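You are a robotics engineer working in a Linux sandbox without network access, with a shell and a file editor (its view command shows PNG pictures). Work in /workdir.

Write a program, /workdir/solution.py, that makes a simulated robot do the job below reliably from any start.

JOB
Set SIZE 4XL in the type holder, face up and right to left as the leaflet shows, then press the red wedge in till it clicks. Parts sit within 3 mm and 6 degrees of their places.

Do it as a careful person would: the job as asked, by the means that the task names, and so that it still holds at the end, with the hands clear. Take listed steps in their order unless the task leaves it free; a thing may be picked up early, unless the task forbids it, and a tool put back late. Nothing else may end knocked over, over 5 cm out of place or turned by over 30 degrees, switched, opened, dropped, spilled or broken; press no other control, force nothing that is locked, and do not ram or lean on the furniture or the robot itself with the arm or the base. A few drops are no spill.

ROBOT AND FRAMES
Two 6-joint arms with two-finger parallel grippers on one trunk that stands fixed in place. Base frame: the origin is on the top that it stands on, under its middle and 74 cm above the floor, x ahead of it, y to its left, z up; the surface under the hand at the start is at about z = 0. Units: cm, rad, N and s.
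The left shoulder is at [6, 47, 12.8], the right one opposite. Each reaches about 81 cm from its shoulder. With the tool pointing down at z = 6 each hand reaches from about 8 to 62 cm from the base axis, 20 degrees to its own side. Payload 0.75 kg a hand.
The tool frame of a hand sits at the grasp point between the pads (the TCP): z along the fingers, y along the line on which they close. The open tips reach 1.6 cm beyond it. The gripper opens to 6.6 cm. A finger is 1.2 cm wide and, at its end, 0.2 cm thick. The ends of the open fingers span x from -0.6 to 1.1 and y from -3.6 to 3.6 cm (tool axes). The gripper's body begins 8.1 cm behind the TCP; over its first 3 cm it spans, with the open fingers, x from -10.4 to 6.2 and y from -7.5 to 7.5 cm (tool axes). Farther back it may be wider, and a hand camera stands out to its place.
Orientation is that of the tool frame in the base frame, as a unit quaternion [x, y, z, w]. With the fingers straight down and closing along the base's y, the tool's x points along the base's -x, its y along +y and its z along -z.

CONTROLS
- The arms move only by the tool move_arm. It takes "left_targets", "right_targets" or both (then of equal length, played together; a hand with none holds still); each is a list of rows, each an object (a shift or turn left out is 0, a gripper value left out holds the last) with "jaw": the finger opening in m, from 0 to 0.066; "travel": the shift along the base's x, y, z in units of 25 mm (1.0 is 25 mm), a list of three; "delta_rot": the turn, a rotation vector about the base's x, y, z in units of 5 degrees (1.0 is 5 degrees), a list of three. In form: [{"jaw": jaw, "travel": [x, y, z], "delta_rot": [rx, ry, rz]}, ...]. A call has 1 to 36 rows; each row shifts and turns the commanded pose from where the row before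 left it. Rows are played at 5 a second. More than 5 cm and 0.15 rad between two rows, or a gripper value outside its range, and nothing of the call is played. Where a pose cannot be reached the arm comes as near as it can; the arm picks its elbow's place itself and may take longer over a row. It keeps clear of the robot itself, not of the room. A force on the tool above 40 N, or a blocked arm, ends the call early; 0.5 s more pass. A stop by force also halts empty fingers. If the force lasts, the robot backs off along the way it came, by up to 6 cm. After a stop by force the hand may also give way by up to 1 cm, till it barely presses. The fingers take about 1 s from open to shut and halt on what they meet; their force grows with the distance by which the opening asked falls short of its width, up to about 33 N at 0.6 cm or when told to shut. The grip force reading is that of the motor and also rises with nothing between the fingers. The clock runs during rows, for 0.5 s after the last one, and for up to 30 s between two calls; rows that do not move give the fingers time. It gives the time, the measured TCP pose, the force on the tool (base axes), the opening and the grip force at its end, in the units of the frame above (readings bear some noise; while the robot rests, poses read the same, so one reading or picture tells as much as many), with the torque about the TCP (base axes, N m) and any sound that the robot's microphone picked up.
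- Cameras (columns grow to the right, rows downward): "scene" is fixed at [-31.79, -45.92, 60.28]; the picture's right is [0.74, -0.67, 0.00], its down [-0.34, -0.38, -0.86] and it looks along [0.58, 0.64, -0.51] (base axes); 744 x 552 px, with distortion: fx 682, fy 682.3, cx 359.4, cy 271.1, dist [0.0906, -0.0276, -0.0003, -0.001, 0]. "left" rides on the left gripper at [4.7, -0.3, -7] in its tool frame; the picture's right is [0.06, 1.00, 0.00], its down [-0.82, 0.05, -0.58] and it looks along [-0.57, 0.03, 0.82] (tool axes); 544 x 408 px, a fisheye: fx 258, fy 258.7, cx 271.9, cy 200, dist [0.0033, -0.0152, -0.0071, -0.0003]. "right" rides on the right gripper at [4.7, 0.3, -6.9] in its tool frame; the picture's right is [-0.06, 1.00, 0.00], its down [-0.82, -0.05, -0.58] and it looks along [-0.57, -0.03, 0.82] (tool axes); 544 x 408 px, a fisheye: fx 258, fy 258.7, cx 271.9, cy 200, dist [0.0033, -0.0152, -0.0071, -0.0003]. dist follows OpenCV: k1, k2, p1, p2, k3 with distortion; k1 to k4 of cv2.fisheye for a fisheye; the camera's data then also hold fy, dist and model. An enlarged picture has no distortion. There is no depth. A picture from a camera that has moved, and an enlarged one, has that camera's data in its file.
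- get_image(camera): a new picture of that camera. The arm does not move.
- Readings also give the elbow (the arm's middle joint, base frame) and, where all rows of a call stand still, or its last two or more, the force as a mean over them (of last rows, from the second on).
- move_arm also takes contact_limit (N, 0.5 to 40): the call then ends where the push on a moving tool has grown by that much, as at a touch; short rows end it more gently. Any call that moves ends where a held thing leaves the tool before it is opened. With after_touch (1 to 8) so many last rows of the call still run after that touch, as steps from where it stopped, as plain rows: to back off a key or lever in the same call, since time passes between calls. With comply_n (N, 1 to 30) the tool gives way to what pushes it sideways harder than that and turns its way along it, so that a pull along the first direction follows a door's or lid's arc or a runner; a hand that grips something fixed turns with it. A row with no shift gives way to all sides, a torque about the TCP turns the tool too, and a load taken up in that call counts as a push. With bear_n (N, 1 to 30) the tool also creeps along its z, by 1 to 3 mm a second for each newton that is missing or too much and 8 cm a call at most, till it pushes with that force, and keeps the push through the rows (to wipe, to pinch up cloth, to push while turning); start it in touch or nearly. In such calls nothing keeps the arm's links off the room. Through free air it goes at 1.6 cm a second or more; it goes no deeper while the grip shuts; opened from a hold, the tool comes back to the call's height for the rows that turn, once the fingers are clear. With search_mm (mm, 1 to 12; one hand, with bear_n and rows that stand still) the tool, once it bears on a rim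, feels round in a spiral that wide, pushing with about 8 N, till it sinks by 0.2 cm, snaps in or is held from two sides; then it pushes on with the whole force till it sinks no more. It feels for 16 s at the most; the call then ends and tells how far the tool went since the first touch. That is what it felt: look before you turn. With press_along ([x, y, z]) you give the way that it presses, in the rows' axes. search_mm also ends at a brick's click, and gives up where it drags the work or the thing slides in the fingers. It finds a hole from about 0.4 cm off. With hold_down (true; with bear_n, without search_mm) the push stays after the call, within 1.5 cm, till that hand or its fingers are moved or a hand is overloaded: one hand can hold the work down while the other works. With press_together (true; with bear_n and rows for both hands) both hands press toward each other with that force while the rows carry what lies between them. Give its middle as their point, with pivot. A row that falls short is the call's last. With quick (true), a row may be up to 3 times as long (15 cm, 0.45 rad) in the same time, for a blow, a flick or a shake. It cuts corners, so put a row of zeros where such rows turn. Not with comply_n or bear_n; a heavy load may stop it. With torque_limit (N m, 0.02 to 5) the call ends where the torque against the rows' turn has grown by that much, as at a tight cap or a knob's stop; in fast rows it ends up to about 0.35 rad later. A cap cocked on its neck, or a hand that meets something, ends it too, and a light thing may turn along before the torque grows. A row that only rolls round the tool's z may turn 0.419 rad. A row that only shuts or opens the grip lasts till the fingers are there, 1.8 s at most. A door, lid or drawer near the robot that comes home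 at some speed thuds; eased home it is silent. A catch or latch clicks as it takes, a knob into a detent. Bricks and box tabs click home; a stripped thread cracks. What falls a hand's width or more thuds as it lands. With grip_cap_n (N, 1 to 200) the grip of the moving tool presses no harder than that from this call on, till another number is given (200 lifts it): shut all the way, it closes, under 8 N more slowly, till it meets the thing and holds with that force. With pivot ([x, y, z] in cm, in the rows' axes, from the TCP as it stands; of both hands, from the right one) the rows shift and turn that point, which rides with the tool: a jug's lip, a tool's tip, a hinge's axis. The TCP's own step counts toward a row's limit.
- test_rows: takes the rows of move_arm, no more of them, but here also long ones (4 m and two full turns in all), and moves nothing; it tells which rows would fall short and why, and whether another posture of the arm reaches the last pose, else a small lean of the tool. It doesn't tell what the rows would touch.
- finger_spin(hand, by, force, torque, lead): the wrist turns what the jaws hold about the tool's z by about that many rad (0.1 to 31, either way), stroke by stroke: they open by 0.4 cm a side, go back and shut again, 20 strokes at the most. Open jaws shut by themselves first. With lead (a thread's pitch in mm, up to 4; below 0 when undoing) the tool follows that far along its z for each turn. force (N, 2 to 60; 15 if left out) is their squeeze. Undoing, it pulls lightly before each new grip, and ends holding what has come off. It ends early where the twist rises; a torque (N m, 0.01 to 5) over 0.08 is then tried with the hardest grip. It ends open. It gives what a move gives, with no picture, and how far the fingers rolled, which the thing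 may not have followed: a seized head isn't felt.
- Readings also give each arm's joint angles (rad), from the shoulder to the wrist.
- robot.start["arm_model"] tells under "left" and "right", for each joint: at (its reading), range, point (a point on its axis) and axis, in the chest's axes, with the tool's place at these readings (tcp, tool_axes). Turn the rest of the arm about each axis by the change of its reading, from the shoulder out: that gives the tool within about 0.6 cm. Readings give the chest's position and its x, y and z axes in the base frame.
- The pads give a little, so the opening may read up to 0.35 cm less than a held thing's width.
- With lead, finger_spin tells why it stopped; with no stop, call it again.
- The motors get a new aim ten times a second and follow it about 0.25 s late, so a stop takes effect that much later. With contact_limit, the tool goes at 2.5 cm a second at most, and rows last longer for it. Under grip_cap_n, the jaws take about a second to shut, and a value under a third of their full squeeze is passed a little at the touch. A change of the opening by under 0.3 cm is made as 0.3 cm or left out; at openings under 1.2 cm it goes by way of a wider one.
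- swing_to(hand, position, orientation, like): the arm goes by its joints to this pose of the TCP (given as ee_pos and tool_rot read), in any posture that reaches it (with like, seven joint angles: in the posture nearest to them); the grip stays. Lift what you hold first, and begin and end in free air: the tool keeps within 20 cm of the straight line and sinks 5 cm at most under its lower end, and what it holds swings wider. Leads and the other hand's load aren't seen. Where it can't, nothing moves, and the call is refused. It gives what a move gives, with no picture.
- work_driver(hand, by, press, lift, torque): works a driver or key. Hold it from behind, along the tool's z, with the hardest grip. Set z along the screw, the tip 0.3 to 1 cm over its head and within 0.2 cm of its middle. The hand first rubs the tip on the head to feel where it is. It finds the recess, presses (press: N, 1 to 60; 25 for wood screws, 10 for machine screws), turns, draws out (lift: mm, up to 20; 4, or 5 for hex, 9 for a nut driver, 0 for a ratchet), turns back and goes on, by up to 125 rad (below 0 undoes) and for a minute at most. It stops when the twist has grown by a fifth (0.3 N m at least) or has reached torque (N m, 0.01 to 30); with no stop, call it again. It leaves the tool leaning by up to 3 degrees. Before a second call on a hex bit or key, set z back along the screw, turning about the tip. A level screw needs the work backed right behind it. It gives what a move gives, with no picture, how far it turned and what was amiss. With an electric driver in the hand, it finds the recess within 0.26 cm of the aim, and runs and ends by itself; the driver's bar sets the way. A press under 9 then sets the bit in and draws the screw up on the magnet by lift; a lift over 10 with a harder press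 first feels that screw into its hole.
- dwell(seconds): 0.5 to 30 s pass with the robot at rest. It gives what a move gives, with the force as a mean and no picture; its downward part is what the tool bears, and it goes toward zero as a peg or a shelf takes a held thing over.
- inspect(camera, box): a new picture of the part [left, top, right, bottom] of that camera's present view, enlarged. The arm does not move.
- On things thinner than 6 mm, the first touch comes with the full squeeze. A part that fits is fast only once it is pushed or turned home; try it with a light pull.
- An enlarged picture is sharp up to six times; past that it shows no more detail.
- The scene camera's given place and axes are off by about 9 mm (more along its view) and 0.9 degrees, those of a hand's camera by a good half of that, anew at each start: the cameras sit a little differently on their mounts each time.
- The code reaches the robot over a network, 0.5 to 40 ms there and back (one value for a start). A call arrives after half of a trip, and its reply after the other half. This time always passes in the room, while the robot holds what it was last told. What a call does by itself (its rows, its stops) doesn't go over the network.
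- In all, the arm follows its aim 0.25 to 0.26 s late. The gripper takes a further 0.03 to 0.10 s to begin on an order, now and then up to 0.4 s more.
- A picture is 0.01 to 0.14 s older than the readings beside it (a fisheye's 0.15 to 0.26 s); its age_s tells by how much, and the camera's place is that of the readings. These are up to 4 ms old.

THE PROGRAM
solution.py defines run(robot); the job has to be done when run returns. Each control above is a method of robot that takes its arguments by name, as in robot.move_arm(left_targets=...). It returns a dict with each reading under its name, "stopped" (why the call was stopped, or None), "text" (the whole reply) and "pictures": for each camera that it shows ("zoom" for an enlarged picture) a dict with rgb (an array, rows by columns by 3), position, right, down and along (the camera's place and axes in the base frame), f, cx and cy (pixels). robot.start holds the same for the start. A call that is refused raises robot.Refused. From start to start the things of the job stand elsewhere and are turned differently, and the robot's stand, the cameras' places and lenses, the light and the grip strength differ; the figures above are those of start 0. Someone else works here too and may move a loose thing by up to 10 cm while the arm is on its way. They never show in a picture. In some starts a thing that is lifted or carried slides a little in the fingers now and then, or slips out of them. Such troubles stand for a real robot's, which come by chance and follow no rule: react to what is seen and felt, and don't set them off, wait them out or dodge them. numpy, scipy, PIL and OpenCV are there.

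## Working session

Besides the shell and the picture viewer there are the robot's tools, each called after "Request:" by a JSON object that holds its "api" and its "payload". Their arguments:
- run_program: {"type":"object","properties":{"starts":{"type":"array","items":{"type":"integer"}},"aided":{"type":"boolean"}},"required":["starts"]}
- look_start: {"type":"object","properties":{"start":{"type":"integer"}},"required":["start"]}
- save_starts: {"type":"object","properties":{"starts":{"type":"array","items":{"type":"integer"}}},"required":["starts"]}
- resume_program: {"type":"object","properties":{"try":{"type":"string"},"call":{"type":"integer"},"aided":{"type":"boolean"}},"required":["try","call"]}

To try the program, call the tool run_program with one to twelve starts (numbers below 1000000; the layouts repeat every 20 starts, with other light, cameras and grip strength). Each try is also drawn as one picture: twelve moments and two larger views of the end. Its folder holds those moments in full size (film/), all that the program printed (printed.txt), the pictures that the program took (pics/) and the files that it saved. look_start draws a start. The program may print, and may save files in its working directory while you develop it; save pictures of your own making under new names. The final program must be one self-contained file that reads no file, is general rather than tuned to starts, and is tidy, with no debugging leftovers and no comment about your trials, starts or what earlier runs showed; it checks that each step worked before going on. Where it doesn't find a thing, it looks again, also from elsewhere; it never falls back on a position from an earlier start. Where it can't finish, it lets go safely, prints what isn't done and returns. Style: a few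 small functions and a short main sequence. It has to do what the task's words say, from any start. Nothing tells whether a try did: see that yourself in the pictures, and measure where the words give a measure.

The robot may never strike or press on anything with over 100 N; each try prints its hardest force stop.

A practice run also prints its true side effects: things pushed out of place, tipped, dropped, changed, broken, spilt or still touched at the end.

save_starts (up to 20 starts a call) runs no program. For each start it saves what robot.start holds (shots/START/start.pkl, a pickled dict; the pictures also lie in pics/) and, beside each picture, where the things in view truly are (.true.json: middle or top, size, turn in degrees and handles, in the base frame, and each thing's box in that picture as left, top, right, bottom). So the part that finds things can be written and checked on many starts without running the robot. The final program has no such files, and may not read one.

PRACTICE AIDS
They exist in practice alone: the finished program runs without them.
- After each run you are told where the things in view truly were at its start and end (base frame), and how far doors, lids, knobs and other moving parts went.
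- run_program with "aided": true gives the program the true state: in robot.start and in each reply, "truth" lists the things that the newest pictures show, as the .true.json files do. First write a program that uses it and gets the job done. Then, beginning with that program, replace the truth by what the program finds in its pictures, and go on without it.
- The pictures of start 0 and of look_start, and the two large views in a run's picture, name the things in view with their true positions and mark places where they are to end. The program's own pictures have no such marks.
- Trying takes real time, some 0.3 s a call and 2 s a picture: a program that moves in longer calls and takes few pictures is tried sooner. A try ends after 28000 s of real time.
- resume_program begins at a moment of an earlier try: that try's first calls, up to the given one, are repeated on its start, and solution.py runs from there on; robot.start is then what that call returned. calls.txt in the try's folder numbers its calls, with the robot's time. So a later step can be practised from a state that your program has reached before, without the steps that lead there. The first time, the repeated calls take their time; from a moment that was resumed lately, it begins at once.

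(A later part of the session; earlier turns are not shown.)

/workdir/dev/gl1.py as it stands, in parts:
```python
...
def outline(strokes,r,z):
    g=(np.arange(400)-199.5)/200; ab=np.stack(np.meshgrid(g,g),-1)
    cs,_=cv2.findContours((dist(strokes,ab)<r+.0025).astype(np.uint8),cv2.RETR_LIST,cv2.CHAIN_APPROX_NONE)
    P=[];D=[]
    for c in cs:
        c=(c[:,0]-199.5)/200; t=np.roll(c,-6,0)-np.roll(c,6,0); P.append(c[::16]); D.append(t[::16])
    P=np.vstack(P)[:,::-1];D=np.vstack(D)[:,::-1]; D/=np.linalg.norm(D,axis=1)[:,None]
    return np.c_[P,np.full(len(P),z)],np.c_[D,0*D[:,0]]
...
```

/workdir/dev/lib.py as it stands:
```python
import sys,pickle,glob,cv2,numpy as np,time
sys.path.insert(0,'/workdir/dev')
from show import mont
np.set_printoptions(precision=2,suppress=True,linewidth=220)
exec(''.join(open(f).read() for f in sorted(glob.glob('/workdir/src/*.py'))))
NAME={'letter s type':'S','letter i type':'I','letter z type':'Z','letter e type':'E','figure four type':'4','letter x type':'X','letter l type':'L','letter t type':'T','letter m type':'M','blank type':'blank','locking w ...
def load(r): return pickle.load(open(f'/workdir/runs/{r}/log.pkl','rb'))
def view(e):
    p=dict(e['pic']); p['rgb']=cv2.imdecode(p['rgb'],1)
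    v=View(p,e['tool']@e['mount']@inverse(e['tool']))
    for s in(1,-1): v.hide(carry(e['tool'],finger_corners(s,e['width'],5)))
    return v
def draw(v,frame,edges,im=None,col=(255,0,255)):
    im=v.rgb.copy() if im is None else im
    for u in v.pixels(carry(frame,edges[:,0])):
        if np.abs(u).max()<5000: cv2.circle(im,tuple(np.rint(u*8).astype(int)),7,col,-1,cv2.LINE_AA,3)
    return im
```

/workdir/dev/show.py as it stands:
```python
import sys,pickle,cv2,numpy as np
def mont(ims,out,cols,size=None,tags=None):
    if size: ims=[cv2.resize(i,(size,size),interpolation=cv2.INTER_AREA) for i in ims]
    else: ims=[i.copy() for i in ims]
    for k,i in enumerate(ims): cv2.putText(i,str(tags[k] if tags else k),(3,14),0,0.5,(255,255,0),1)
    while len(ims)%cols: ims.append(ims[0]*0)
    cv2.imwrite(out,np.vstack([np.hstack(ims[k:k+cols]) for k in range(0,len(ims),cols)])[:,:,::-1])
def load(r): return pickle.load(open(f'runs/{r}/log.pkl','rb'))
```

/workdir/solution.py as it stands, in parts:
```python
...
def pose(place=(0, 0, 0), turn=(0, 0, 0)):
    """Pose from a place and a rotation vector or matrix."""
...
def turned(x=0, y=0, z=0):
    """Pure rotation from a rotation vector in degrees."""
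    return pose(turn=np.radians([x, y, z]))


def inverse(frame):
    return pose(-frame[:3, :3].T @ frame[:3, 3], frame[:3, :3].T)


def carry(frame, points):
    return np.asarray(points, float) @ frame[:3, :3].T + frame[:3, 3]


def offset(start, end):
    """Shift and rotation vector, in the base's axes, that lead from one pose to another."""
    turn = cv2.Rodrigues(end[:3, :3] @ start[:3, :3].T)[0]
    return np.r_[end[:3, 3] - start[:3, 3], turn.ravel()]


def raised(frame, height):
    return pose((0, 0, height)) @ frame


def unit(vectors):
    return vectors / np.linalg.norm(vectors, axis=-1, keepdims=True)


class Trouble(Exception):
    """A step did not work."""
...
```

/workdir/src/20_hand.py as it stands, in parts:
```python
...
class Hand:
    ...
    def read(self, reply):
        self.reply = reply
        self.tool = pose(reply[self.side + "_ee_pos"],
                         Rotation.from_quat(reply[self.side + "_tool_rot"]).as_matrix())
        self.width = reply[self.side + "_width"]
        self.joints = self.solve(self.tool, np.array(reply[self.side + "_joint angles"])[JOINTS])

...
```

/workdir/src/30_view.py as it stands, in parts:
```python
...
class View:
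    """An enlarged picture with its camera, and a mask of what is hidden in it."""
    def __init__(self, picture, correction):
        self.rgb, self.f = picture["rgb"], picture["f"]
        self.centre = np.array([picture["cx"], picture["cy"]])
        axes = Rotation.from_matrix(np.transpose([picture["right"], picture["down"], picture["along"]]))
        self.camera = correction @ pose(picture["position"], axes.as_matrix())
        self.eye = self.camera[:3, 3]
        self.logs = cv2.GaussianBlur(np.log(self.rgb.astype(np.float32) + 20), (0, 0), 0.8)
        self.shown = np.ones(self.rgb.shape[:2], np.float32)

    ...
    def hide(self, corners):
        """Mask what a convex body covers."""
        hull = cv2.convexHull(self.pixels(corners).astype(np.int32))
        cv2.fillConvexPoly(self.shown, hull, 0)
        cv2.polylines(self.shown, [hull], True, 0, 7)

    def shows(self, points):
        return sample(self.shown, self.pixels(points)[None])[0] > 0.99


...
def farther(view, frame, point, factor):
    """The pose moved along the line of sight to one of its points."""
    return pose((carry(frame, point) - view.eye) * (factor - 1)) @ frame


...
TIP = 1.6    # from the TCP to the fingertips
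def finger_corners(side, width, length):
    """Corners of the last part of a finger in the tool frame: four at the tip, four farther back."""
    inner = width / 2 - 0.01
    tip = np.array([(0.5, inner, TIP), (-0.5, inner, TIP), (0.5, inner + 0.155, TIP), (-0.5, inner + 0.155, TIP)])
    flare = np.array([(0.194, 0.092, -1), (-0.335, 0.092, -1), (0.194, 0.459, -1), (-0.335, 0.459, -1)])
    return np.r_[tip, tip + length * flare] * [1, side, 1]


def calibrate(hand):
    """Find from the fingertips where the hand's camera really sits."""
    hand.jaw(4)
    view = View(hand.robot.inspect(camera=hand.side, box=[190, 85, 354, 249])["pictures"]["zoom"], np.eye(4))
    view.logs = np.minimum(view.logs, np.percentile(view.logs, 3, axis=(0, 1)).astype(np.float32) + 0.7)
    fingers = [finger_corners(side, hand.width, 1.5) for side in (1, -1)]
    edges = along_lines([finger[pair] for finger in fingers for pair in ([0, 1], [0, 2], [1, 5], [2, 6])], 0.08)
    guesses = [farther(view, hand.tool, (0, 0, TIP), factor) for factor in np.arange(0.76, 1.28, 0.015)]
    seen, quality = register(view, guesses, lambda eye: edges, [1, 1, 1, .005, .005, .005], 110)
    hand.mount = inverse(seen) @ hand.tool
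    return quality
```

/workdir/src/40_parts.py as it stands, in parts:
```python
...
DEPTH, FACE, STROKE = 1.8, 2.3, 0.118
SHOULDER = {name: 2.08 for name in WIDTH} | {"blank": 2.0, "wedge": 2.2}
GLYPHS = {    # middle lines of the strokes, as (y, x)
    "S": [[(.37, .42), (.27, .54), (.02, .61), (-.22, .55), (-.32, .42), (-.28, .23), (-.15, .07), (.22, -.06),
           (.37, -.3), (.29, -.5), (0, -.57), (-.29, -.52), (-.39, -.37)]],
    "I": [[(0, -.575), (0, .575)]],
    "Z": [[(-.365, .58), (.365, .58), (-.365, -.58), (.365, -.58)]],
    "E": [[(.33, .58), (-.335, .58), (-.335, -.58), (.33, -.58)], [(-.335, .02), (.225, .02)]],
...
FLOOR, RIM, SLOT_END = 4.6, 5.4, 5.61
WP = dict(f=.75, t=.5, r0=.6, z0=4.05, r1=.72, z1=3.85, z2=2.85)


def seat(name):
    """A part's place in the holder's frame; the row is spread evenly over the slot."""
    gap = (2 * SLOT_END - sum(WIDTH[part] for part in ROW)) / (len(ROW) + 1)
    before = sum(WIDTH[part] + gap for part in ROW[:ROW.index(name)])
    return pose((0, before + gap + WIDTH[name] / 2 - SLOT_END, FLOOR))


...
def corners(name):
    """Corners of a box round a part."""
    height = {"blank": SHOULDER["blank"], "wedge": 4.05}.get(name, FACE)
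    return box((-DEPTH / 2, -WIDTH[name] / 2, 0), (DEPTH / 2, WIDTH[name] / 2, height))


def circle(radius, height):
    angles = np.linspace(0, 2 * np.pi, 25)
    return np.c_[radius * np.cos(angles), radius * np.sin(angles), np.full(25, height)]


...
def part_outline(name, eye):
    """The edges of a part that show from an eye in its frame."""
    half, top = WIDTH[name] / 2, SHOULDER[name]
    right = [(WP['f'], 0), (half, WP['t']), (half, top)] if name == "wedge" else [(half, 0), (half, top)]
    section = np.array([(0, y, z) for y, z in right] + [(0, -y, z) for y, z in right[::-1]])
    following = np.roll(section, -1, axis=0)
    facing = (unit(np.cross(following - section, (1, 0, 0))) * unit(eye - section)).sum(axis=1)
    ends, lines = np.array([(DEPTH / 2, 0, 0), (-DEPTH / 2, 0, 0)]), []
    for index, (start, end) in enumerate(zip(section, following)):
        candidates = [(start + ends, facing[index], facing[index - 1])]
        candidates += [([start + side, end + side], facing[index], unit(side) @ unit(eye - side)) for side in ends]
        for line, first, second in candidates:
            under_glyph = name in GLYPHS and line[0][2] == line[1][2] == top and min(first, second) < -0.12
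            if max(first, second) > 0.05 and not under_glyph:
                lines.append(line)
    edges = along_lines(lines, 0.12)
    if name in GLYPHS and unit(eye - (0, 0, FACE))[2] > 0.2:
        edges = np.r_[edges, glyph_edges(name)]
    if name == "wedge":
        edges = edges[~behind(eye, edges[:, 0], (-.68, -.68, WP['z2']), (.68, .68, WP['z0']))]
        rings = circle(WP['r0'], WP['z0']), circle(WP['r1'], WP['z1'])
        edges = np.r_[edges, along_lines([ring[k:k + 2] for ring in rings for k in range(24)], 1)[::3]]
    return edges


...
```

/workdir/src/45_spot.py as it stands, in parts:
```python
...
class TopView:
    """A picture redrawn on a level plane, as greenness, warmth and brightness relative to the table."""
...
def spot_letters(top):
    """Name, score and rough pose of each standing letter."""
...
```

View /workdir/dev/a.png

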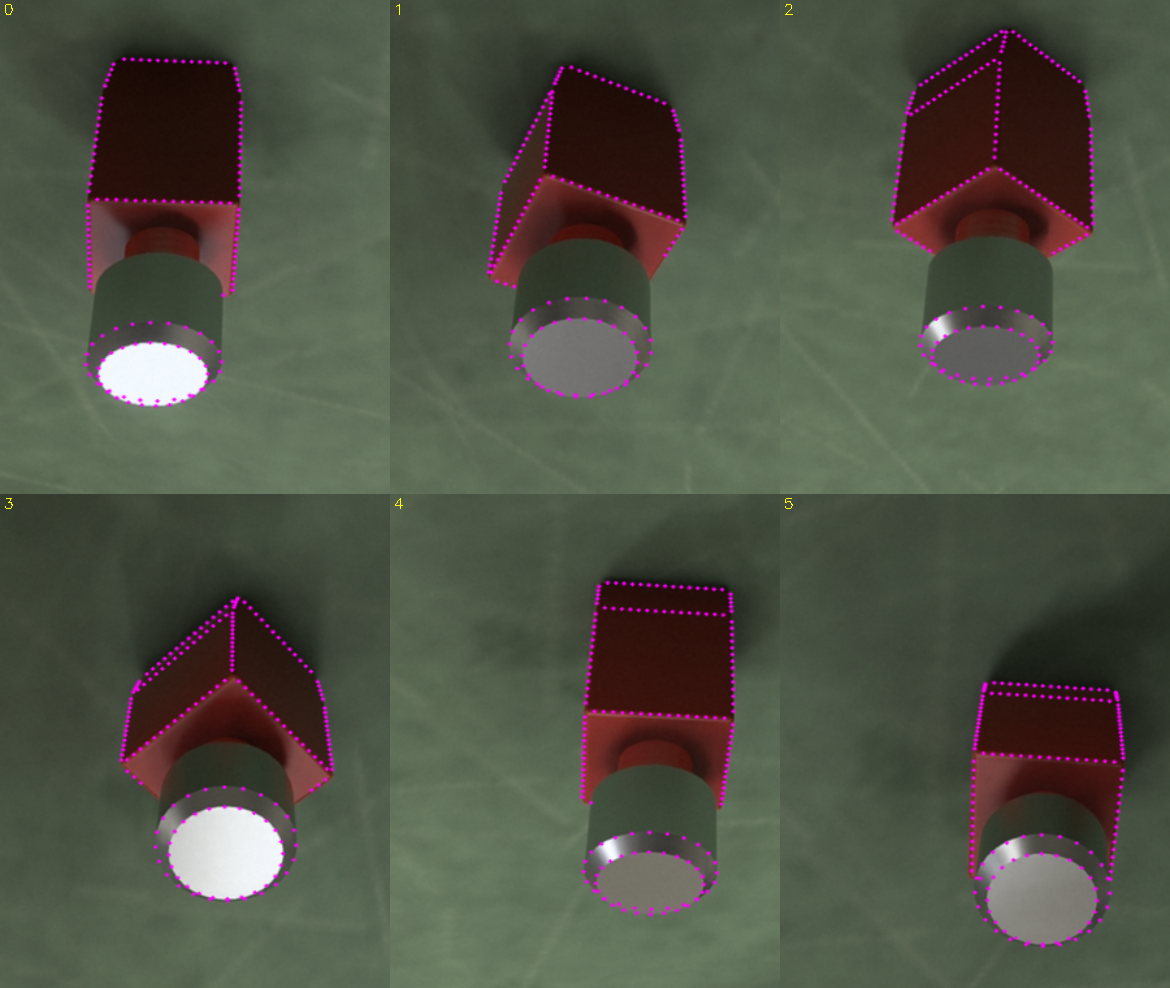

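```bash
cd /workdir; export OMP_NUM_THREADS=1; python - <<'E'
s=open('src/40_parts.py').read()
s=s.replace("WP = dict(f=.75, t=.5, r0=.6, z0=4.05, r1=.72, z1=3.85, z2=2.85)\n","KNOB = 4.05    # height of the wedge\n")
s=s.replace('"wedge": 2.2}','"wedge": 2.35}').replace('"wedge": 4.05}.get','"wedge": KNOB}.get')
s=s.replace("(WP['f'], 0), (half, WP['t'])","(0.79, 0), (half, 0.6)")
s=s.replace("(-.68, -.68, WP['z2']), (.68, .68, WP['z0'])","(-.72, -.72, 2.85), (.72, .72, KNOB)")
s=s.replace("circle(WP['r0'], WP['z0']), circle(WP['r1'], WP['z1'])","circle(0.62, KNOB), circle(0.77, KNOB - 0.15)")
open('src/40_parts.py','w').write(s)
E
cat dev/exp5.py | head -30
cat > /tmp/s.py <<'E'
exec(open('/workdir/dev/lib.py').read())
for r in sys.argv[1:]:
    L=load(r); T={}
    for e in L:
        for t in e['truth'] or []:
            if t['name'] in NAME: T[NAME[t['name']]]=t
    got={}; t0=time.time(); bad=[]
    for i,e in enumerate(L):
        if e['tag']=='cal': continue
        v=view(e); top=TopView(v,2.6)
        for n,s,f in spot_letters(top):
            t=T.get(n); d=f[:3,3]-np.array(t['centre'])+[0,0,1.15]
            yaw=np.degrees(np.arctan2(f[1,0],f[0,0])); dy=(yaw-t['yaw']-90+180)%360-180 if 'yaw' in t else 0
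            if np.hypot(*d[:2])<4: got.setdefault(n,[]).append((round(s,2),int(dy)))
            else: bad.append((i,n,round(s,2),f[:3,3].round(0).tolist()))
    print(r,v.rgb.shape,round(v.f),round(time.time()-t0,1)); 
    for n in GLYPHS: print('  ',n,got.get(n))
    print('  bad',bad)
print(t)
E
python /tmp/s.py 011_start1 012_start5
```

```text
def around(h,P,rad):
    cam=h.tool@h.mount@pose((4.7,-.3*h.sign,-7)); s=h.sign
    M=np.array([[0.06*s,1,0],[-0.82,0.05*s,-0.58],[-0.57,0.03*s,0.82]]).T
    v=carry(inverse(cam),P)@M; r=np.hypot(*v[:2]); u=np.array([272,200])+258*np.arctan2(r,v[2])*v[:2]/r; k=258*rad/np.linalg.norm(v)
    return [int(max(0,u[0]-k)),int(max(0,u[1]-k)),int(min(544,u[0]+k)),int(min(408,u[1]+k))]
def run(robot):
    L,R=Hand(robot,'left'),Hand(robot,'right'); R.move(pose((22,-33,24))@DOWN)
    calibrate(L); L.jaw(6.6); W=np.array([15.7,9.7,2])
    for a,d in((-132,9),(-110,5),(-87,9),(-87,3),(-42,7),(-42,2)):
        t=pose(W+[0,0,3.5 if d>4 else 5])@turned(z=a)@pose((-d,0,0))@DOWN
        L.move(raised(t,7)); L.move(t); shot(L,around(L,W,4),'locking wedge'); L.shift((0,0,7))
    L.move(pose((25,20,20))@DOWN)
    for y in(9,):
        L.move(pose((38,8,14))@turned(y=-15)@DOWN); shot(L,[72,0,472,400],'leaflet')
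    L.move(pose((22,33,24))@DOWN); calibrate(R); R.jaw(6.6)
    R.move(pose((36,-2,12))@turned(y=-15)@DOWN); shot(R,[72,0,472,400],'leaflet')
    for y in (-4,2,8): shot(R,around(R,(48.5,y,4),5.5),'leaflet')
    pickle.dump(LOG,open('log.pkl','wb'))
011_start1 (544, 544, 3) 911 3.0
   S [(0.96, -1), (0.95, -1)]
   I [(0.98, -179), (0.98, -179), (0.96, -178)]
   Z [(0.97, -178), (0.99, -178), (0.98, 178)]
   E [(0.94, -1), (0.94, -1), (0.92, -3), (0.98, 0), (0.95, -1)]
   4 [(0.94, 0), (0.73, -141), (0.96, 0), (0.94, -3)]
   X [(0.98, -178), (0.95, 179)]
   L [(0.95, -3), (0.94, 1)]
   T [(0.92, -4), (0.96, 4)]
   M [(0.88, -3), (0.94, 2), (0.93, 0)]
  bad [(7, 'E', 0.73, [53.0, 7.0, 0.0]), (8, 'I', 0.95, [45.0, 10.0, -3.0]), (16, 'E', 0.83, [25.0, -5.0, -2.0]), (16, '4', 0.79, [24.0, -8.0, 0.0]), (16, 'X', 0.92, [24.0, -9.0, 0.0]), (16, 'L', 0.81, [25.0, -10.0, -2.0]), (17, 'I', 0.79, [26.0, -1.0, -4.0]), (17, 'S', 0.76, [25.0, -7.0, 4.0]), (17, '4', 0.78, [26.0, -7.0, 2.0]), (17, 'X', 0.95, [26.0, -9.0, 2.0]), (17, 'L', 0.82, [26.0, -9.0, 0.0]), (18, 'X', 0.93, [54.0, -19.0, -2.0]), (19, 'I', 0.9, [26.0, -2.0, 0.0]), (19, 'S', 0.76, [26.0, -3.0, 2.0]), (19, 'E', 0.85, [27.0, -4.0, 0.0]), (19, '4', 0.75, [26.0, -6.0, 2.0]), (20, 'I', 0.9, [25.0, -2.0, -2.0]), (20, 'S', 0.79, [23.0, -3.0, 2.0]), (20, 'E', 0.85, [24.0, -4.0, 0.0])]
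012_start5 (544, 544, 3) 911 3.2
   S [(0.96, 175), (0.94, -4)]
   I [(0.97, 179), (0.98, 178), (0.95, -5), (0.93, -5)]
   Z [(0.91, -8), (0.97, 174), (0.95, 174)]
   E [(0.93, 2), (0.94, -2), (0.93, -5)]
   4 [(0.96, -4), (0.95, -2)]
   X [(0.97, -177), (1.0, 0), (0.98, -1)]
   L [(0.94, 0), (0.96, -4)]
   T [(0.94, -4), (0.9, -4), (0.96, -4)]
   M [(0.91, 2), (0.91, -4)]
  bad [(2, 'I', 0.78, [39.0, 25.0, 4.0]), (4, '4', 0.77, [20.0, 18.0, 2.0]), (6, 'I', 0.86, [35.0, -0.0, -2.0]), (6, 'S', 0.76, [33.0, 1.0, 2.0]), (6, 'E', 0.89, [34.0, -1.0, 0.0]), (7, 'E', 0.88, [58.0, 16.0, 2.0]), (17, 'E', 0.82, [31.0, -7.0, -4.0]), (18, 'Z', 0.71, [32.0, -1.0, -2.0]), (18, 'I', 0.85, [31.0, -4.0, 0.0]), (18, 'S', 0.78, [30.0, -6.0, 2.0]), (18, 'E', 0.83, [31.0, -6.0, 0.0]), (18, '4', 0.78, [30.0, -9.0, 2.0]), (18, 'X', 0.93, [30.0, -10.0, 2.0]), (18, 'L', 0.8, [31.0, -10.0, -2.0]), (19, 'X', 0.89, [56.0, -12.0, 0.0]), (20, 'I', 0.88, [31.0, -3.0, -2.0]), (20, 'S', 0.79, [30.0, -4.0, 2.0]), (20, 'E', 0.86, [31.0, -5.0, 0.0]), (21, 'I', 0.89, [30.0, -4.0, -2.0]), (21, 'S', 0.79, [28.0, -5.0, 0.0]), (21, 'E', 0.82, [31.0, -6.0, -4.0])]
{'name': 'letter l type', 'centre': [22.9, -27.2, 1.2], 'size': [1.1, 1.8, 2.3], 'yaw': -156.0, 'tilt': 0, 'foot_top_z': [0.0, 2.3]}
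```

```bash
cd /workdir; export OMP_NUM_THREADS=1; python - <<'E'
import pickle,numpy as np
s=pickle.load(open('shots/0/start.pkl','rb'))
print(s.keys())
for k,p in s['pictures'].items(): print(k,{a:(b if a!='rgb' else b.shape) for a,b in p.items()})
print(s['left_ee_pos'],s['left_tool_rot'])
E
cat > src/20_hand.py <<'E'

# ---------------------------------------------------------------- the arms

JOINTS = [0, 1, 3, 4, 5, 6]
FRICTION_PLAY = np.array([3, 13, 5, 1, 4, 2]) / 1000    # how far a joint trails its aim
BACK_OFF = np.array([12, 28, 24, 20, 22, 16]) / 1000    # enough to unstick each joint
STILL = {"travel": [0, 0, 0]}
DOWN = turned(y=180)


def camera_pose(picture):
    axes = Rotation.from_matrix(np.transpose([picture["right"], picture["down"], picture["along"]]))
    return pose(picture["position"], axes.as_matrix())


class Arm:
    """The geometry of one arm."""

    def __init__(self, model, chest, sign):
        self.sign = sign
        self.zero = np.array(model["at"])[JOINTS]
        self.limits = np.array(model["range"])[JOINTS]
        self.pivots = np.array(model["point"])[JOINTS] + chest
        self.axes = unit(np.array(model["axis"])[JOINTS])
        self.zero_tool = pose(model["tcp"] + chest, np.transpose(model["tool_axes"]))

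    def forward(self, joints):
        """Tool pose and Jacobian."""
        frame, axes, pivots = np.eye(4), [], []
        for axis, pivot, angle in zip(self.axes, self.pivots, joints - self.zero):
            axes.append(frame[:3, :3] @ axis)
            pivots.append(carry(frame, pivot))
            turn = cv2.Rodrigues(axis * angle)[0]
            frame = frame @ pose(pivot - turn @ pivot, turn)
        frame = frame @ self.zero_tool
        return frame, np.c_[np.cross(axes, frame[:3, 3] - np.array(pivots)), axes].T

    def solve(self, tool, joints):
        """The joint angles nearest to the given ones that give a tool pose, or come closest."""
        for _ in range(25):
            frame, jacobian = self.forward(joints)
            error = offset(frame, tool)
            if np.abs(error).max() < 1e-4:
                break
            step = np.linalg.solve(jacobian.T @ jacobian + 1e-6 * np.eye(6), jacobian.T @ error)
            joints = joints + step / max(1, np.abs(step).max() / 0.5)
        return joints

    def posture(self, tool, spare=1):
        """Elbow-up joint angles for a tool pose, or None if it is out of reach, with room to spare."""
        wrist = carry(tool, (0, 0, -20)) - self.pivots[1]
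        if not 18 + 2 * spare < np.linalg.norm(wrist) < 60.5 - 2.5 * spare:
            return None
        bearing = np.arctan2(wrist[1], wrist[0])
        roll = (np.arctan2(-tool[0, 1], tool[1, 1]) - bearing + np.pi) % (2 * np.pi) - np.pi
        joints = self.solve(tool, np.array([-self.sign * bearing, 0.2, 1.3, 0, 1.6, self.sign * roll]))
        joints[5] = (joints[5] + np.pi) % (2 * np.pi) - np.pi
        inside = np.minimum(joints - self.limits[:, 0], self.limits[:, 1] - joints).min() > 0.02 + 0.18 * spare
        reached = np.abs(offset(self.forward(joints)[0], tool)).max() < 0.01
        return joints if inside and reached and abs(joints[3]) < 1.5 - 0.2 * spare else None


class Hand:
    """A gripper with its camera and arm. tool is its reading, corrected by the tilt that the camera has seen."""

    def __init__(self, robot, side):
        self.robot, self.side = robot, side
        self.sign = 1 if side == "left" else -1
        self.arm = Arm(robot.start["arm_model"][side], np.array(robot.start["chest position"]), self.sign)
        self.play = np.zeros(6)
        self.skew = np.eye(3)      # from the orientation as read to the true one
        self.mount = np.eye(4)     # correction of the camera's place, in the tool frame
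        self.read(robot.start)
        self.fisheye = robot.start["pictures"][side]
        self.lens = inverse(self.reading) @ camera_pose(self.fisheye)

    def read(self, reply):
        self.reply = reply
        self.reading = pose(reply[self.side + "_ee_pos"],
                            Rotation.from_quat(reply[self.side + "_tool_rot"]).as_matrix())
        self.width = reply[self.side + "_width"]
        self.joints = self.arm.solve(self.reading, np.array(reply[self.side + "_joint angles"])[JOINTS])

    @property
    def tool(self):
        return pose(self.reading[:3, 3], self.skew @ self.reading[:3, :3])

    def as_read(self, tool):
        return pose(tool[:3, 3], self.skew.T @ tool[:3, :3])

    def level(self, frame):
        """Learn the tilt from a thing that has just been seen and is known to be level. Returns its pose anew."""
        turn = pose(turn=np.cross(frame[:3, 2], (0, 0, 1)))[:3, :3]
        relative = inverse(self.tool) @ frame
        self.skew = turn @ self.skew
        return self.tool @ relative

    def follow(self, path, **options):
        """Play a list of joint angles, with each joint's aim led by its friction."""
        joints = self.joints
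        aim, rows = self.arm.forward(joints + self.play)[0], []
        for goal in path:
            self.play = np.clip(self.play + 4 * (goal - joints), -FRICTION_PLAY, FRICTION_PLAY)
            joints, last, aim = goal, aim, self.arm.forward(goal + self.play)[0]
            step = offset(last, aim)
            rows.append({"travel": list(step[:3] / 2.5), "delta_rot": list(np.degrees(step[3:]) / 5)})
        rows.append(STILL)
        for first in range(0, len(rows), 36):
            self.read(self.robot.move_arm(**{self.side + "_targets": rows[first:first + 36]}, **options))
            if self.reply["stopped"]:
                self.play = np.zeros(6)
                break

    def move(self, tool, pace=2.5, **options):
        """Move the TCP along a straight line, by about pace per row."""
        tool = self.as_read(tool)
        near = np.linalg.norm(offset(self.reading, tool) / [10, 10, 10, .3, .3, .3]) < 1
        goal = self.arm.solve(tool, self.joints) if near else self.arm.posture(tool, spare=0)
        if goal is None:
            raise Trouble("a pose is out of reach")
        shift = tool[:3, 3] - self.reading[:3, 3]
        count = int(max(np.linalg.norm(shift) / pace, np.abs(goal - self.joints)[3:].sum() / 0.1)) + 1
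        path = []
        for share in np.arange(1, count + 1) / count:
            joints = self.joints + share * (goal - self.joints)
            turn = self.arm.forward(joints)[0][:3, :3]
            path.append(self.arm.solve(pose(self.reading[:3, 3] + share * shift, turn), joints))
        self.follow(path, **options)

    def shift(self, by, pace=2.5, **options):
        self.move(pose(by) @ self.tool, pace, **options)

    def settle(self, tool, within, tries=8):
        """Come to rest within the given distances (tool axes) of a pose in free air.

        Joints stick, so each try backs all of them off and comes in the same way,
        from above, with the aim corrected by the last miss.
        """
        jacobian = self.arm.forward(self.joints)[1]
        up = np.sign(np.linalg.solve(jacobian, [0, 0, 1, 0, 0, 0]))
        against = -np.sign(jacobian[:2, 0] @ jacobian[:2, 3])
        back = BACK_OFF * [1, up[1], up[2], against, up[4], 1]
        for attempt in range(tries):
            miss = offset(self.reading, self.as_read(tool))
            miss[3:] *= np.abs(miss[3:]) > 0.008
            if attempt and (np.abs(miss[:3] @ tool[:3, :3]) < within).all() and np.abs(miss[3:]).max() < 0.02:
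                return
            miss *= 1 if attempt < 2 else 0.75
            aim = pose(self.reading[:3, 3] + miss[:3], pose(turn=miss[3:])[:3, :3] @ self.reading[:3, :3])
            goal = self.arm.solve(aim, self.joints)
            self.follow([(self.joints + goal + back) / 2] + [goal + back * share for share in (1, 1, .75, .5, .25, 0)])

    def jaw(self, width):
        self.read(self.robot.move_arm(**{self.side + "_targets": [{"jaw": width / 100}, STILL]}))

    def picture(self, point, radius):
        """An enlarged view of a ball round a point."""
        x, y, z = carry(inverse(self.tool @ self.mount @ self.lens), point)
        aside, f = np.hypot(x, y) + 1e-9, self.fisheye["f"]
        half = np.clip(f * np.arctan2(radius, np.hypot(aside, z)), 40, 170)
        middle = f * np.arctan2(aside, z) * np.array([x, y]) / aside + [self.fisheye["cx"], self.fisheye["cy"]]
        middle = np.clip(middle, half, np.array(self.fisheye["rgb"].shape[1::-1]) - half)
        reply = self.robot.inspect(camera=self.side, box=[int(edge) for edge in (*middle - half, *middle + half)])
        view = View(reply["pictures"]["zoom"], self.tool @ self.mount @ inverse(self.reading))
        for side in (1, -1):
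            view.hide(carry(self.tool, finger_corners(side, self.width, 5)))
        return view
E
python - <<'E'
s=open('/workdir/src/30_view.py').read()
s=s.replace('''        axes = Rotation.from_matrix(np.transpose([picture["right"], picture["down"], picture["along"]]))
        self.camera = correction @ pose(picture["position"], axes.as_matrix())
''','''        self.camera = correction @ camera_pose(picture)
''')
s=s.replace('''    view = View(hand.robot.inspect(camera=hand.side, box=[190, 85, 354, 249])["pictures"]["zoom"], np.eye(4))
''','''    hand.mount = np.eye(4)
    view = hand.picture(carry(hand.tool, (0, 0, TIP)), 3.2)
    view.shown[:] = 1
''')
open('/workdir/src/30_view.py','w').write(s)
E
cat > dev/debug.py <<'E'

# ---- dev hooks
import pickle, time
np.set_printoptions(precision=2, suppress=True, linewidth=200)
LOG = []
_View_init = View.__init__
def _init(self, picture, correction):
    _View_init(self, picture, correction)
    p = dict(picture); p['rgb'] = cv2.imencode('.png', p['rgb'])[1]
    self.entry = dict(pic=p, correction=correction, fits=[], view=self, tag='')
    LOG.append(self.entry)
View.__init__ = _init
_register = register
def register(view, guesses, outline, doubt, reach):
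    f, q = _register(view, guesses, outline, doubt, reach)
    view.entry['fits'].append(dict(frame=f, q=q, guess=guesses[len(guesses) // 2], edges=outline(carry(inverse(f), view.eye))))
    return f, q
_picture = Hand.picture
def _pic(self, point, radius):
    import sys
    v = _picture(self, point, radius)
    v.entry.update(side=self.side, tool=self.tool, reading=self.reading, width=self.width, mount=self.mount,
                   tag=sys._getframe(1).f_code.co_name, clock=self.reply['clock'], point=np.array(point))
    return v
Hand.picture = _pic
_run = run
def run(robot):
    try:
        _run(robot)
    finally:
        for e in LOG:
            e['shown'] = cv2.imencode('.png', (e.pop('view').shown * 255).astype(np.uint8))[1]
        pickle.dump(LOG, open('log.pkl', 'wb'))
E
cat >> dev/lib.py <<'E'
def view2(e):
    p=dict(e['pic']); p['rgb']=cv2.imdecode(p['rgb'],1)
    v=View(p,e['correction']); v.shown=cv2.imdecode(e['shown'],0).astype(np.float32)/255
    return v
def overlay(e):
    v=view2(e); im=v.rgb.copy()
    for f,c in zip(e['fits'],[(255,0,255),(0,255,255),(255,255,0),(0,255,0)]*20):
        E=f['edges']; draw(v,f['frame'],E[v.shows(carry(f['frame'],E[:,0]))] if len(E) else E,im,c)
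    return im
E
cat > dev/ov.py <<'E'
exec(open('/workdir/dev/lib.py').read())
# ov.py run cols size idx...
L=load(sys.argv[1]); idx=[]
for a in sys.argv[4:]:
    idx+=list(range(*map(int,a.split(':')))) if ':' in a else [int(a)]
idx=[i for i in idx if i<len(L)] or range(len(L))
mont([overlay(L[i]) for i in idx],'/workdir/dev/a.png',int(sys.argv[2]),int(sys.argv[3]),[f"{i} {L[i]['tag']} "+' '.join(f"{f['q']:.2f}" for f in L[i]['fits'][:5]) for i in idx])
E
cat > dev/exp6.py <<'E'

def grip(name, flip, lean=0):
    flare = np.radians(lean) + np.arctan(0.194 if flip > 0 else 0.335)
    aside = 0 if name == ROW[0] else max(0, 0.5 / np.cos(np.radians(lean)) + 0.7 * np.tan(flare) - WIDTH[name] / 2)
    return pose((0, aside, SHOULDER[name] - 0.7)) @ turned(x=lean) @ turned(z=90 * flip) @ DOWN @ pose((0, 0, -TIP))

def measure(hand, name, guess, spread, doubt=(1, 1, 1, .06, .06, .1)):
    view = hand.picture(carry(guess, (0, 0, 1.5)), 2.2 + spread)
    distance = np.linalg.norm(guess[:3, 3] - view.eye)
    guesses = [farther(view, guess, (0, 0, 2), 1 + step / distance) for step in np.arange(-spread, spread + .01, 0.4)]
    return register(view, guesses, lambda eye: part_outline(name, eye), doubt, int(spread * view.f / distance))

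def show(tag, f):
    print(tag, f[:3, 3], np.degrees(cv2.Rodrigues(f[:3, :3])[0].ravel()))

def run(robot):
    T = {t['name']: t for t in robot.start['truth']}
    L, R = Hand(robot, 'left'), Hand(robot, 'right')
    L.move(pose((22, 33, 24)) @ DOWN); R.move(pose((22, -33, 24)) @ DOWN)
    print(calibrate(R), R.mount[:3, 3])
    h = R; name = 'S'; t = T['letter s type']
    part = pose(np.array(t['centre']) - [0, 0, 1.15]) @ turned(z=t['yaw'] + 90)
    holder = pose((T['sample label']['centre'][0] - 10.5, T['sample label']['centre'][1], 0))
    g = grip(name, 1)
    h.jaw(2.7)
    h.move(raised(part @ g, 8)); h.move(raised(part @ g, 5))
    part, q = measure(h, name, part, 2); show(f'seen {q:.2f}', part); part = h.level(part); show('lev', part)
    for k in range(2):
        h.settle(raised(part @ g, 1.6), 0.1); print('miss', offset(h.tool, raised(part @ g, 1.6)))
        part, q = measure(h, name, part, 0.4); show(f'seen {q:.2f}', part); part = h.level(part)
    h.move(part @ g, 0.4); print('miss', offset(h.tool, part @ g), h.reply['right_force'])
    part, q = measure(h, name, part, 0.4); show(f'down {q:.2f}', inverse(part) @ h.tool @ pose((0, 0, TIP)))
    h.jaw(0); print(h.width, h.reply['right_gripper_force'])
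    part, q = measure(h, name, part, 0.4); show(f'shut {q:.2f}', inverse(part) @ h.tool @ pose((0, 0, TIP)))
    held = inverse(h.tool) @ part
    h.shift((0, 0, 9)); print(h.width)
    part, q = measure(h, name, h.tool @ held, 0.4); show(f'up {q:.2f}', inverse(part) @ h.tool @ pose((0, 0, TIP)))
    held = inverse(h.tool) @ part
    for height, spread in ((5, 2), (2, .5), (1.2, .3), (1.2, .2)):
        goal = raised(holder @ seat(name), height) @ inverse(held)
        if height > 3: h.move(goal)
        else: h.settle(goal, (.1, .04, .1))
        print('miss', offset(h.tool, goal))
        view = h.picture(carry(holder @ seat(name), (0, 0, 1)), 7 if height > 3 else 4)
        view.hide(carry(h.tool @ held, corners(name)))
        d = np.linalg.norm(view.eye - carry(holder, (0, 0, RIM)))
        guesses = [farther(view, holder, (0, 0, RIM), 1 + s / d) @ turned(z=a) for s in np.arange(-spread, spread + .01, .5) for a in ((-4, 0, 4) if height > 3 else (0,))]
        holder, q = register(view, guesses, holder_outline, (1, 1, 1, .06, .06, .1), int(spread * view.f / d)); show(f'holder {q:.2f}', holder)
        holder = h.level(holder)
        part, q = measure(h, name, h.tool @ held, 0.2, (.1, .3, .3, .1, .03, .03)); held = inverse(h.tool) @ part
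        show(f'part {q:.2f}', inverse(holder @ seat(name)) @ part)
    goal = raised(holder @ seat(name), 0.05) @ inverse(held)
    h.move(goal, 0.2); print('miss', offset(h.tool, goal), h.reply['right_force'], h.reply['stopped'])
    view = h.picture(carry(holder @ seat(name), (0, 0, 1)), 4); view.hide(carry(h.tool @ held, corners(name)))
    holder, q = register(view, [holder], holder_outline, (1, 1, 1, .06, .06, .1), 10); show(f'holder {q:.2f}', holder)
    part, q = measure(h, name, h.tool @ held, 0.2); show(f'part {q:.2f}', inverse(holder @ seat(name)) @ part)
    h.jaw(2.7); h.shift((0, 0, 3), 0.5)
    part, q = measure(h, name, part, 0.4); show(f'part {q:.2f}', inverse(holder @ seat(name)) @ part)
E
cat src/[1-5]*.py dev/exp6.py dev/debug.py > solution.py; python -c "import solution"
```

```text
dict_keys(['stopped', 'text', 'clock', 'left_ee_pos', 'left_tool_rot', 'left_force', 'left_wrist_torque', 'left_width', 'left_gripper_force', 'left_joint angles', 'left_elbow', 'right_ee_pos', 'right_tool_rot', 'right_force', 'right_wrist_torque', 'right_width', 'right_gripper_force', 'right_joint angles', 'right_elbow', 'chest position', 'chest axes', 'pictures', 'arm_model'])
scene {'position': array([-31.79, -45.92,  60.28]), 'right': array([ 0.7411, -0.6714,  0.    ]), 'down': array([-0.3398, -0.375 , -0.8625]), 'along': array([ 0.5791,  0.6392, -0.5061]), 'f': 682.0, 'cx': 359.4, 'cy': 271.1, 'fy': 682.3, 'dist': array([ 0.0906, -0.0276, -0.0003, -0.001 ,  0.    ]), 'model': 'radial', 'age_s': 0.075, 'rgb': (552, 744, 3)}
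right {'position': array([24.14, -2.26, 29.87]), 'right': array([ 0.0548,  0.9984, -0.015 ]), 'down': array([ 0.8207, -0.0364,  0.5702]), 'along': array([ 0.5688, -0.0435, -0.8214]), 'f': 258.0, 'cx': 271.9, 'cy': 200.0, 'fy': 258.7, 'dist': array([ 0.0033, -0.0152, -0.0071, -0.0003]), 'model': 'fisheye', 'age_s': 0.231, 'rgb': (408, 544, 3)}
left {'position': array([26.11, 27.98, 32.9 ]), 'right': array([-0.0577,  0.9983,  0.0098]), 'down': array([0.8216, 0.0419, 0.5685]), 'along': array([ 0.5671,  0.0408, -0.8226]), 'f': 258.0, 'cx': 271.9, 'cy': 200.0, 'fy': 258.7, 'dist': array([ 0.0033, -0.0152, -0.0071, -0.0003]), 'model': 'fisheye', 'age_s': 0.211, 'rgb': (408, 544, 3)}
[30.82, 28.27, 25.88] [0.0, 1.0, 0.004, -0.005]
```

Request:
{"api": "run_program", "payload": {"starts": [0], "aided": true}}

```text
start 0: the program ran to its end; ended at 57 s after 45 calls; force stops 0; side effects: none; picture: runs/014_start0/film.png
truly, at the start (base frame, cm): letter s type middle [33.0, -24.3, 1.2], turned -104.0 degrees; letter i type middle [42.0, 26.6, 1.2], turned -101.0 degrees; letter z type middle [18.9, -9.3, 1.2], turned 29.0 degrees; letter e type middle [39.5, 36.1, 1.2], turned 9.0 degrees; blank type middle [39.4, 30.0, 1.0], turned 103.0 degrees; figure four type middle [37.5, -11.5, 1.2], turned 95.0 degrees; letter x type middle [17.9, 35.4, 2.4], turned -108.0 degrees; letter l type middle [28.7, -14.0, 1.2], turned -75.0 degrees; locking wedge middle [15.7, 9.7, 2.0], turned -42.0 degrees; letter t type middle [32.5, -8.3, 2.4], turned -90.0 degrees; type stick middle [32.5, -12.5, 0.9], turned -90.0 degrees; type stick middle [23.0, -12.5, 0.9], turned -90.0 degrees; type stick middle [32.5, 30.5, 0.9], turned -90.0 degrees; sample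 label middle [39.0, 9.0, 0.1], turned -87.0 degrees; letter m type middle [16.6, 31.4, 2.4], turned -108.0 degrees; type stick middle [16.6, 31.4, 0.9], turned -108.0 degrees
truly, at the end (base frame, cm): letter s type middle [28.5, 4.1, 5.8], turned -90.0 degrees; letter i type middle [42.0, 26.6, 1.2], turned -101.0 degrees; letter z type middle [18.9, -9.3, 1.2], turned 29.0 degrees; letter e type middle [39.5, 36.1, 1.2], turned 9.0 degrees; blank type middle [39.4, 30.0, 1.0], turned 103.0 degrees; figure four type middle [37.5, -11.5, 1.2], turned 95.0 degrees; letter x type middle [17.9, 35.4, 2.4], turned -108.0 degrees; letter l type middle [28.7, -14.0, 1.2], turned -75.0 degrees; locking wedge middle [15.7, 9.7, 2.0], turned -42.0 degrees; letter t type middle [32.5, -8.3, 2.4], turned -90.0 degrees; sample label middle [39.0, 9.0, 0.1], turned -87.0 degrees; type stick middle [32.5, -12.5, 0.9], turned -90.0 degrees; type stick middle [23.0, -12.5, 0.9], turned -90.0 degrees; letter m type middle [16.6, 31.4, 2.4], turned -108.0 degrees; type stick middle [16.6, 31.4, 0.9], turned -108.0 degrees; type stick middle [32.5, 30.5, 0.9], turned -90.0 degrees
0.9316119441279659 [ 0.41  0.18 -1.05]
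seen 0.97 [ 32.9  -23.54  -0.37] [  0.97  -0.34 -15.3 ]
lev [ 32.83 -23.68  -0.38] [  0.   -0.  -15.3]
miss [-0.08 -0.03 -0.    0.    0.   -0.  ]
seen 0.92 [ 32.8  -23.71  -0.26] [  0.05   0.56 -15.12]
miss [ 0.04  0.07 -0.09  0.    0.    0.  ]
seen 0.91 [ 32.85 -23.69  -0.23] [ -0.01  -0.1  -15.22]
miss [-0.04  0.03 -0.01  0.   -0.    0.  ] [0.3, 0.8, 1.8]
down 0.92 [ 0.01 -0.01  1.37] [ 126.93 -127.42    0.16]
1.68 32.9
shut 0.90 [0.01 0.07 1.29] [-127.1   127.46   -0.37]
1.68
up 0.84 [0.05 0.01 1.31] [-127.08  127.33   -0.43]
miss [-0.06 -0.13  0.82  0.    0.   -0.  ]
holder 0.84 [27.85  9.84 -0.09] [ 1.37  2.24 -0.32]
part 0.83 [ 0.43 -0.55  4.4 ] [-1.6  -2.76  0.31]
miss [-0.    0.09 -0.06  0.    0.    0.  ]
holder 0.89 [28.27  9.66  0.09] [ 1.64 -0.5  -0.32]
part 0.80 [ 0.06 -0.02  1.94] [-1.68  0.63  0.27]
miss [ 0.02 -0.09  0.03 -0.    0.   -0.  ]
holder 0.80 [28.25  9.4   0.1 ] [ 0.2  -0.67 -0.28]
part 0.83 [-0.01  0.04  1.08] [0.17 0.68 0.38]
miss [-0.02 -0.07 -0.06  0.01 -0.   -0.  ]
holder 0.79 [28.13  9.4   0.09] [ 0.13  0.15 -0.43]
part 0.83 [0.03 0.08 1.22] [-0.84 -0.29 -0.1 ]
miss [ 0.06 -0.02  0.12 -0.01  0.    0.  ] [4.8, 12.4, 0.8] None
holder 0.79 [28.2   9.45  0.08] [-0.57 -0.12 -0.52]
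part 0.66 [-0.04 -0.08 -0.06] [0.08 0.66 1.03]
part 0.70 [ 0.02  0.02 -0.06] [ 2.27 -1.29  0.1 ]
```

```bash
cd /workdir; export OMP_NUM_THREADS=1; python dev/ov.py 014_start0 4 400 1 3 4 5 6 7 9 13 14 15 16 17
```

```text
(no output)
```

View /workdir/dev/a.png

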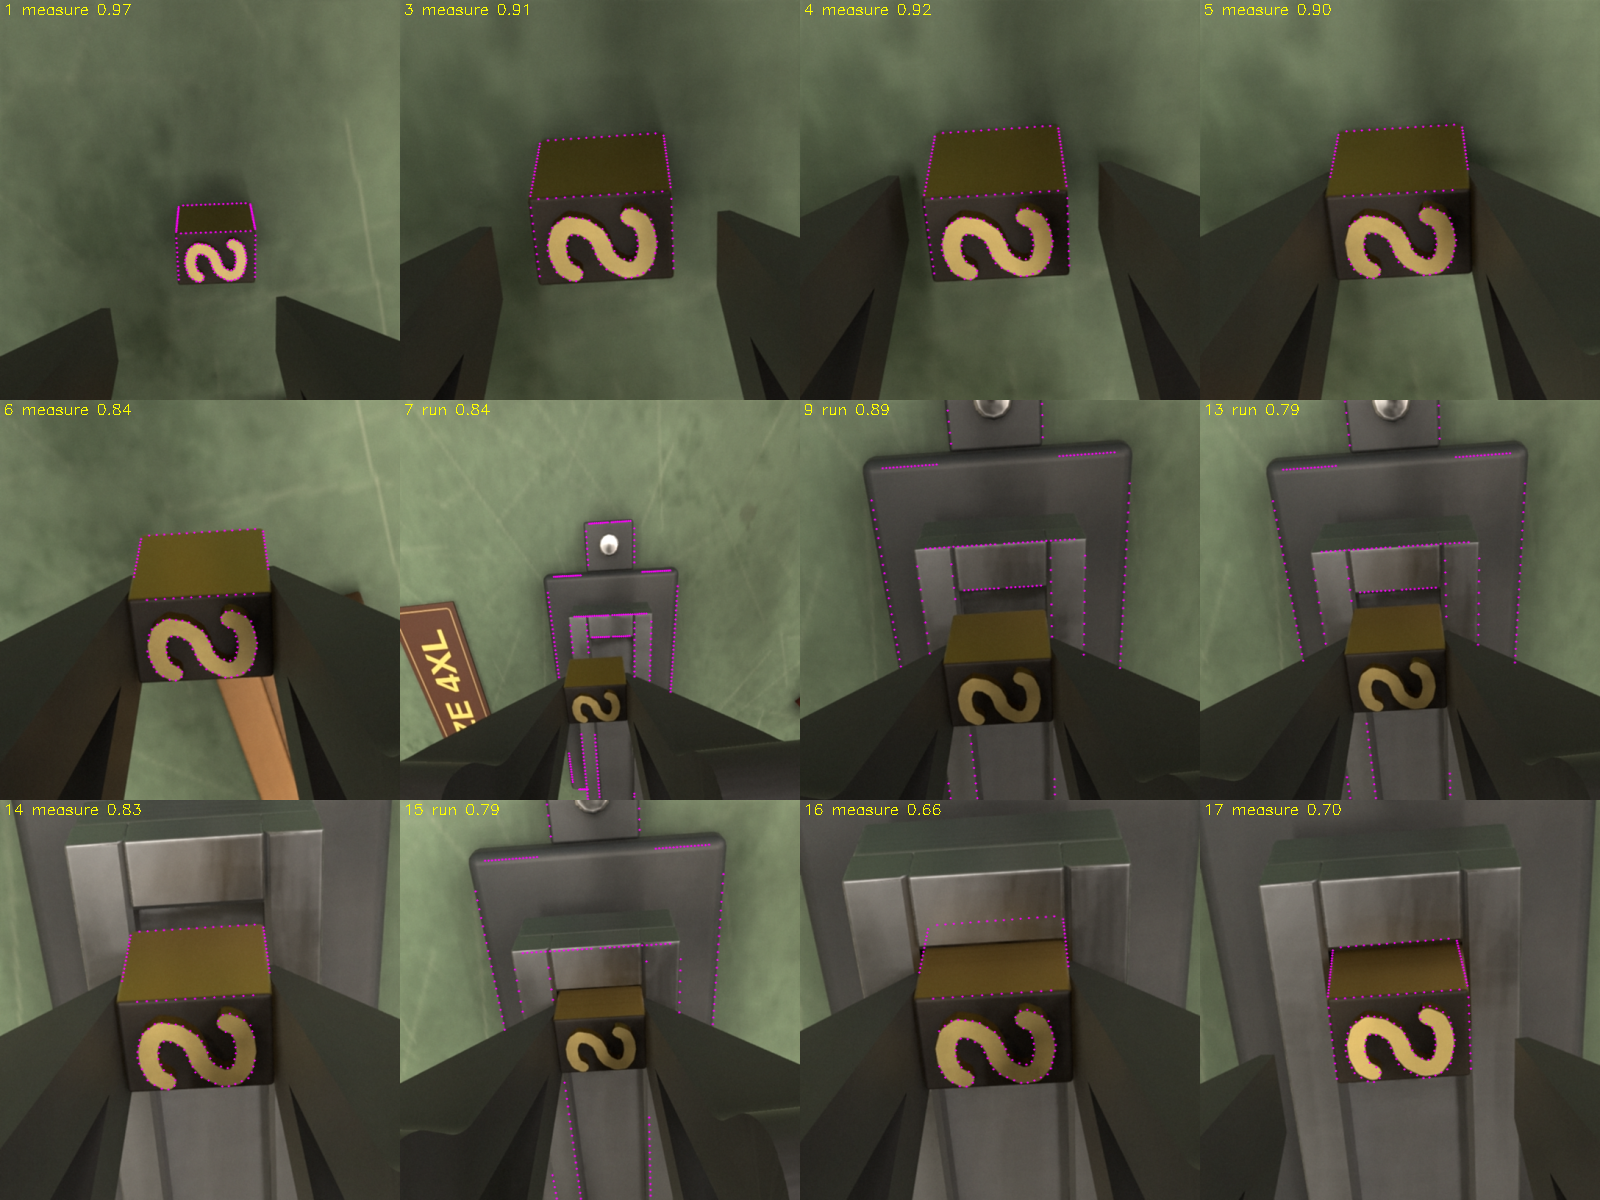

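```bash
cd /workdir; export OMP_NUM_THREADS=1
cat > /tmp/s.py <<'E'
exec(open('/workdir/dev/lib.py').read())
ims=[];tags=[]
for r in ['012_start5','012_start8','012_start15','012_start6','012_start13','012_start16']:
    for e in load(r):
        if e['tag'] in('blank type','locking wedge') or (r=='012_start8' and e['tag']=='letter i type') or (r=='012_start15' and e['tag']=='letter l type'):
            ims.append(view(e).rgb); tags.append(r[4:]+' '+e['tag'])
            t=[t for t in e['truth'] if t['name']==e['tag']]; print(tags[-1],t and {k:v for k,v in t[0].items() if k!='name'})
mont(ims,'dev/a.png',5,320,tags)
E
python /tmp/s.py
```

```text
start5 blank type {'centre': [30.2, 18.1, 0.5], 'size': [1.0, 1.8, 2.0], 'yaw': -159.0, 'tilt': 90, 'foot_top_z': [0.0, 1.0]}
start5 locking wedge {'centre': [20.8, 2.6, 2.0], 'size': [1.8, 1.8, 4.0], 'yaw': 81.0, 'tilt': 0, 'foot_top_z': [0.0, 4.1]}
start8 letter i type {'centre': [32.8, 19.4, 0.9], 'size': [0.8, 1.8, 2.3], 'yaw': -98.0, 'tilt': 68, 'foot_top_z': [0.0, 1.7]}
start8 blank type {'centre': [32.8, 31.8, 1.0], 'size': [1.0, 1.8, 2.0], 'yaw': 141.0, 'tilt': 0, 'foot_top_z': [0.0, 2.0]}
start8 locking wedge {'centre': [27.0, 19.6, 2.0], 'size': [1.8, 1.8, 4.0], 'yaw': -34.0, 'tilt': 0, 'foot_top_z': [0.0, 4.1]}
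start15 blank type {'centre': [31.4, 23.5, 1.0], 'size': [1.0, 1.8, 2.0], 'yaw': -16.0, 'tilt': 0, 'foot_top_z': [0.0, 2.0]}
start15 locking wedge {'centre': [9.5, 11.8, 2.0], 'size': [1.8, 1.8, 4.0], 'yaw': 64.0, 'tilt': 0, 'foot_top_z': [0.0, 4.1]}
start15 letter l type {'centre': [6.2, -17.9, 2.5], 'size': [1.1, 1.8, 2.3], 'yaw': 97.0, 'tilt': 0, 'foot_top_z': [1.3, 3.6]}
start6 blank type {'centre': [42.0, 19.1, 1.0], 'size': [1.0, 1.8, 2.0], 'yaw': 178.0, 'tilt': 0, 'foot_top_z': [0.0, 2.0]}
start6 locking wedge {'centre': [16.4, 6.8, 2.0], 'size': [1.8, 1.8, 4.0], 'yaw': -14.0, 'tilt': 0, 'foot_top_z': [0.0, 4.1]}
start13 blank type {'centre': [34.5, 20.0, 1.0], 'size': [1.0, 1.8, 2.0], 'yaw': 19.0, 'tilt': 0, 'foot_top_z': [0.0, 2.0]}
start13 locking wedge {'centre': [12.0, 1.3, 2.0], 'size': [1.8, 1.8, 4.0], 'yaw': -172.0, 'tilt': 0, 'foot_top_z': [0.0, 4.1]}
start16 blank type {'centre': [23.0, 19.9, 1.0], 'size': [1.0, 1.8, 2.0], 'yaw': 83.0, 'tilt': 0, 'foot_top_z': [0.0, 2.0]}
start16 locking wedge {'centre': [14.9, 2.1, 2.0], 'size': [1.8, 1.8, 4.0], 'yaw': -60.0, 'tilt': 0, 'foot_top_z': [0.0, 4.1]}
```

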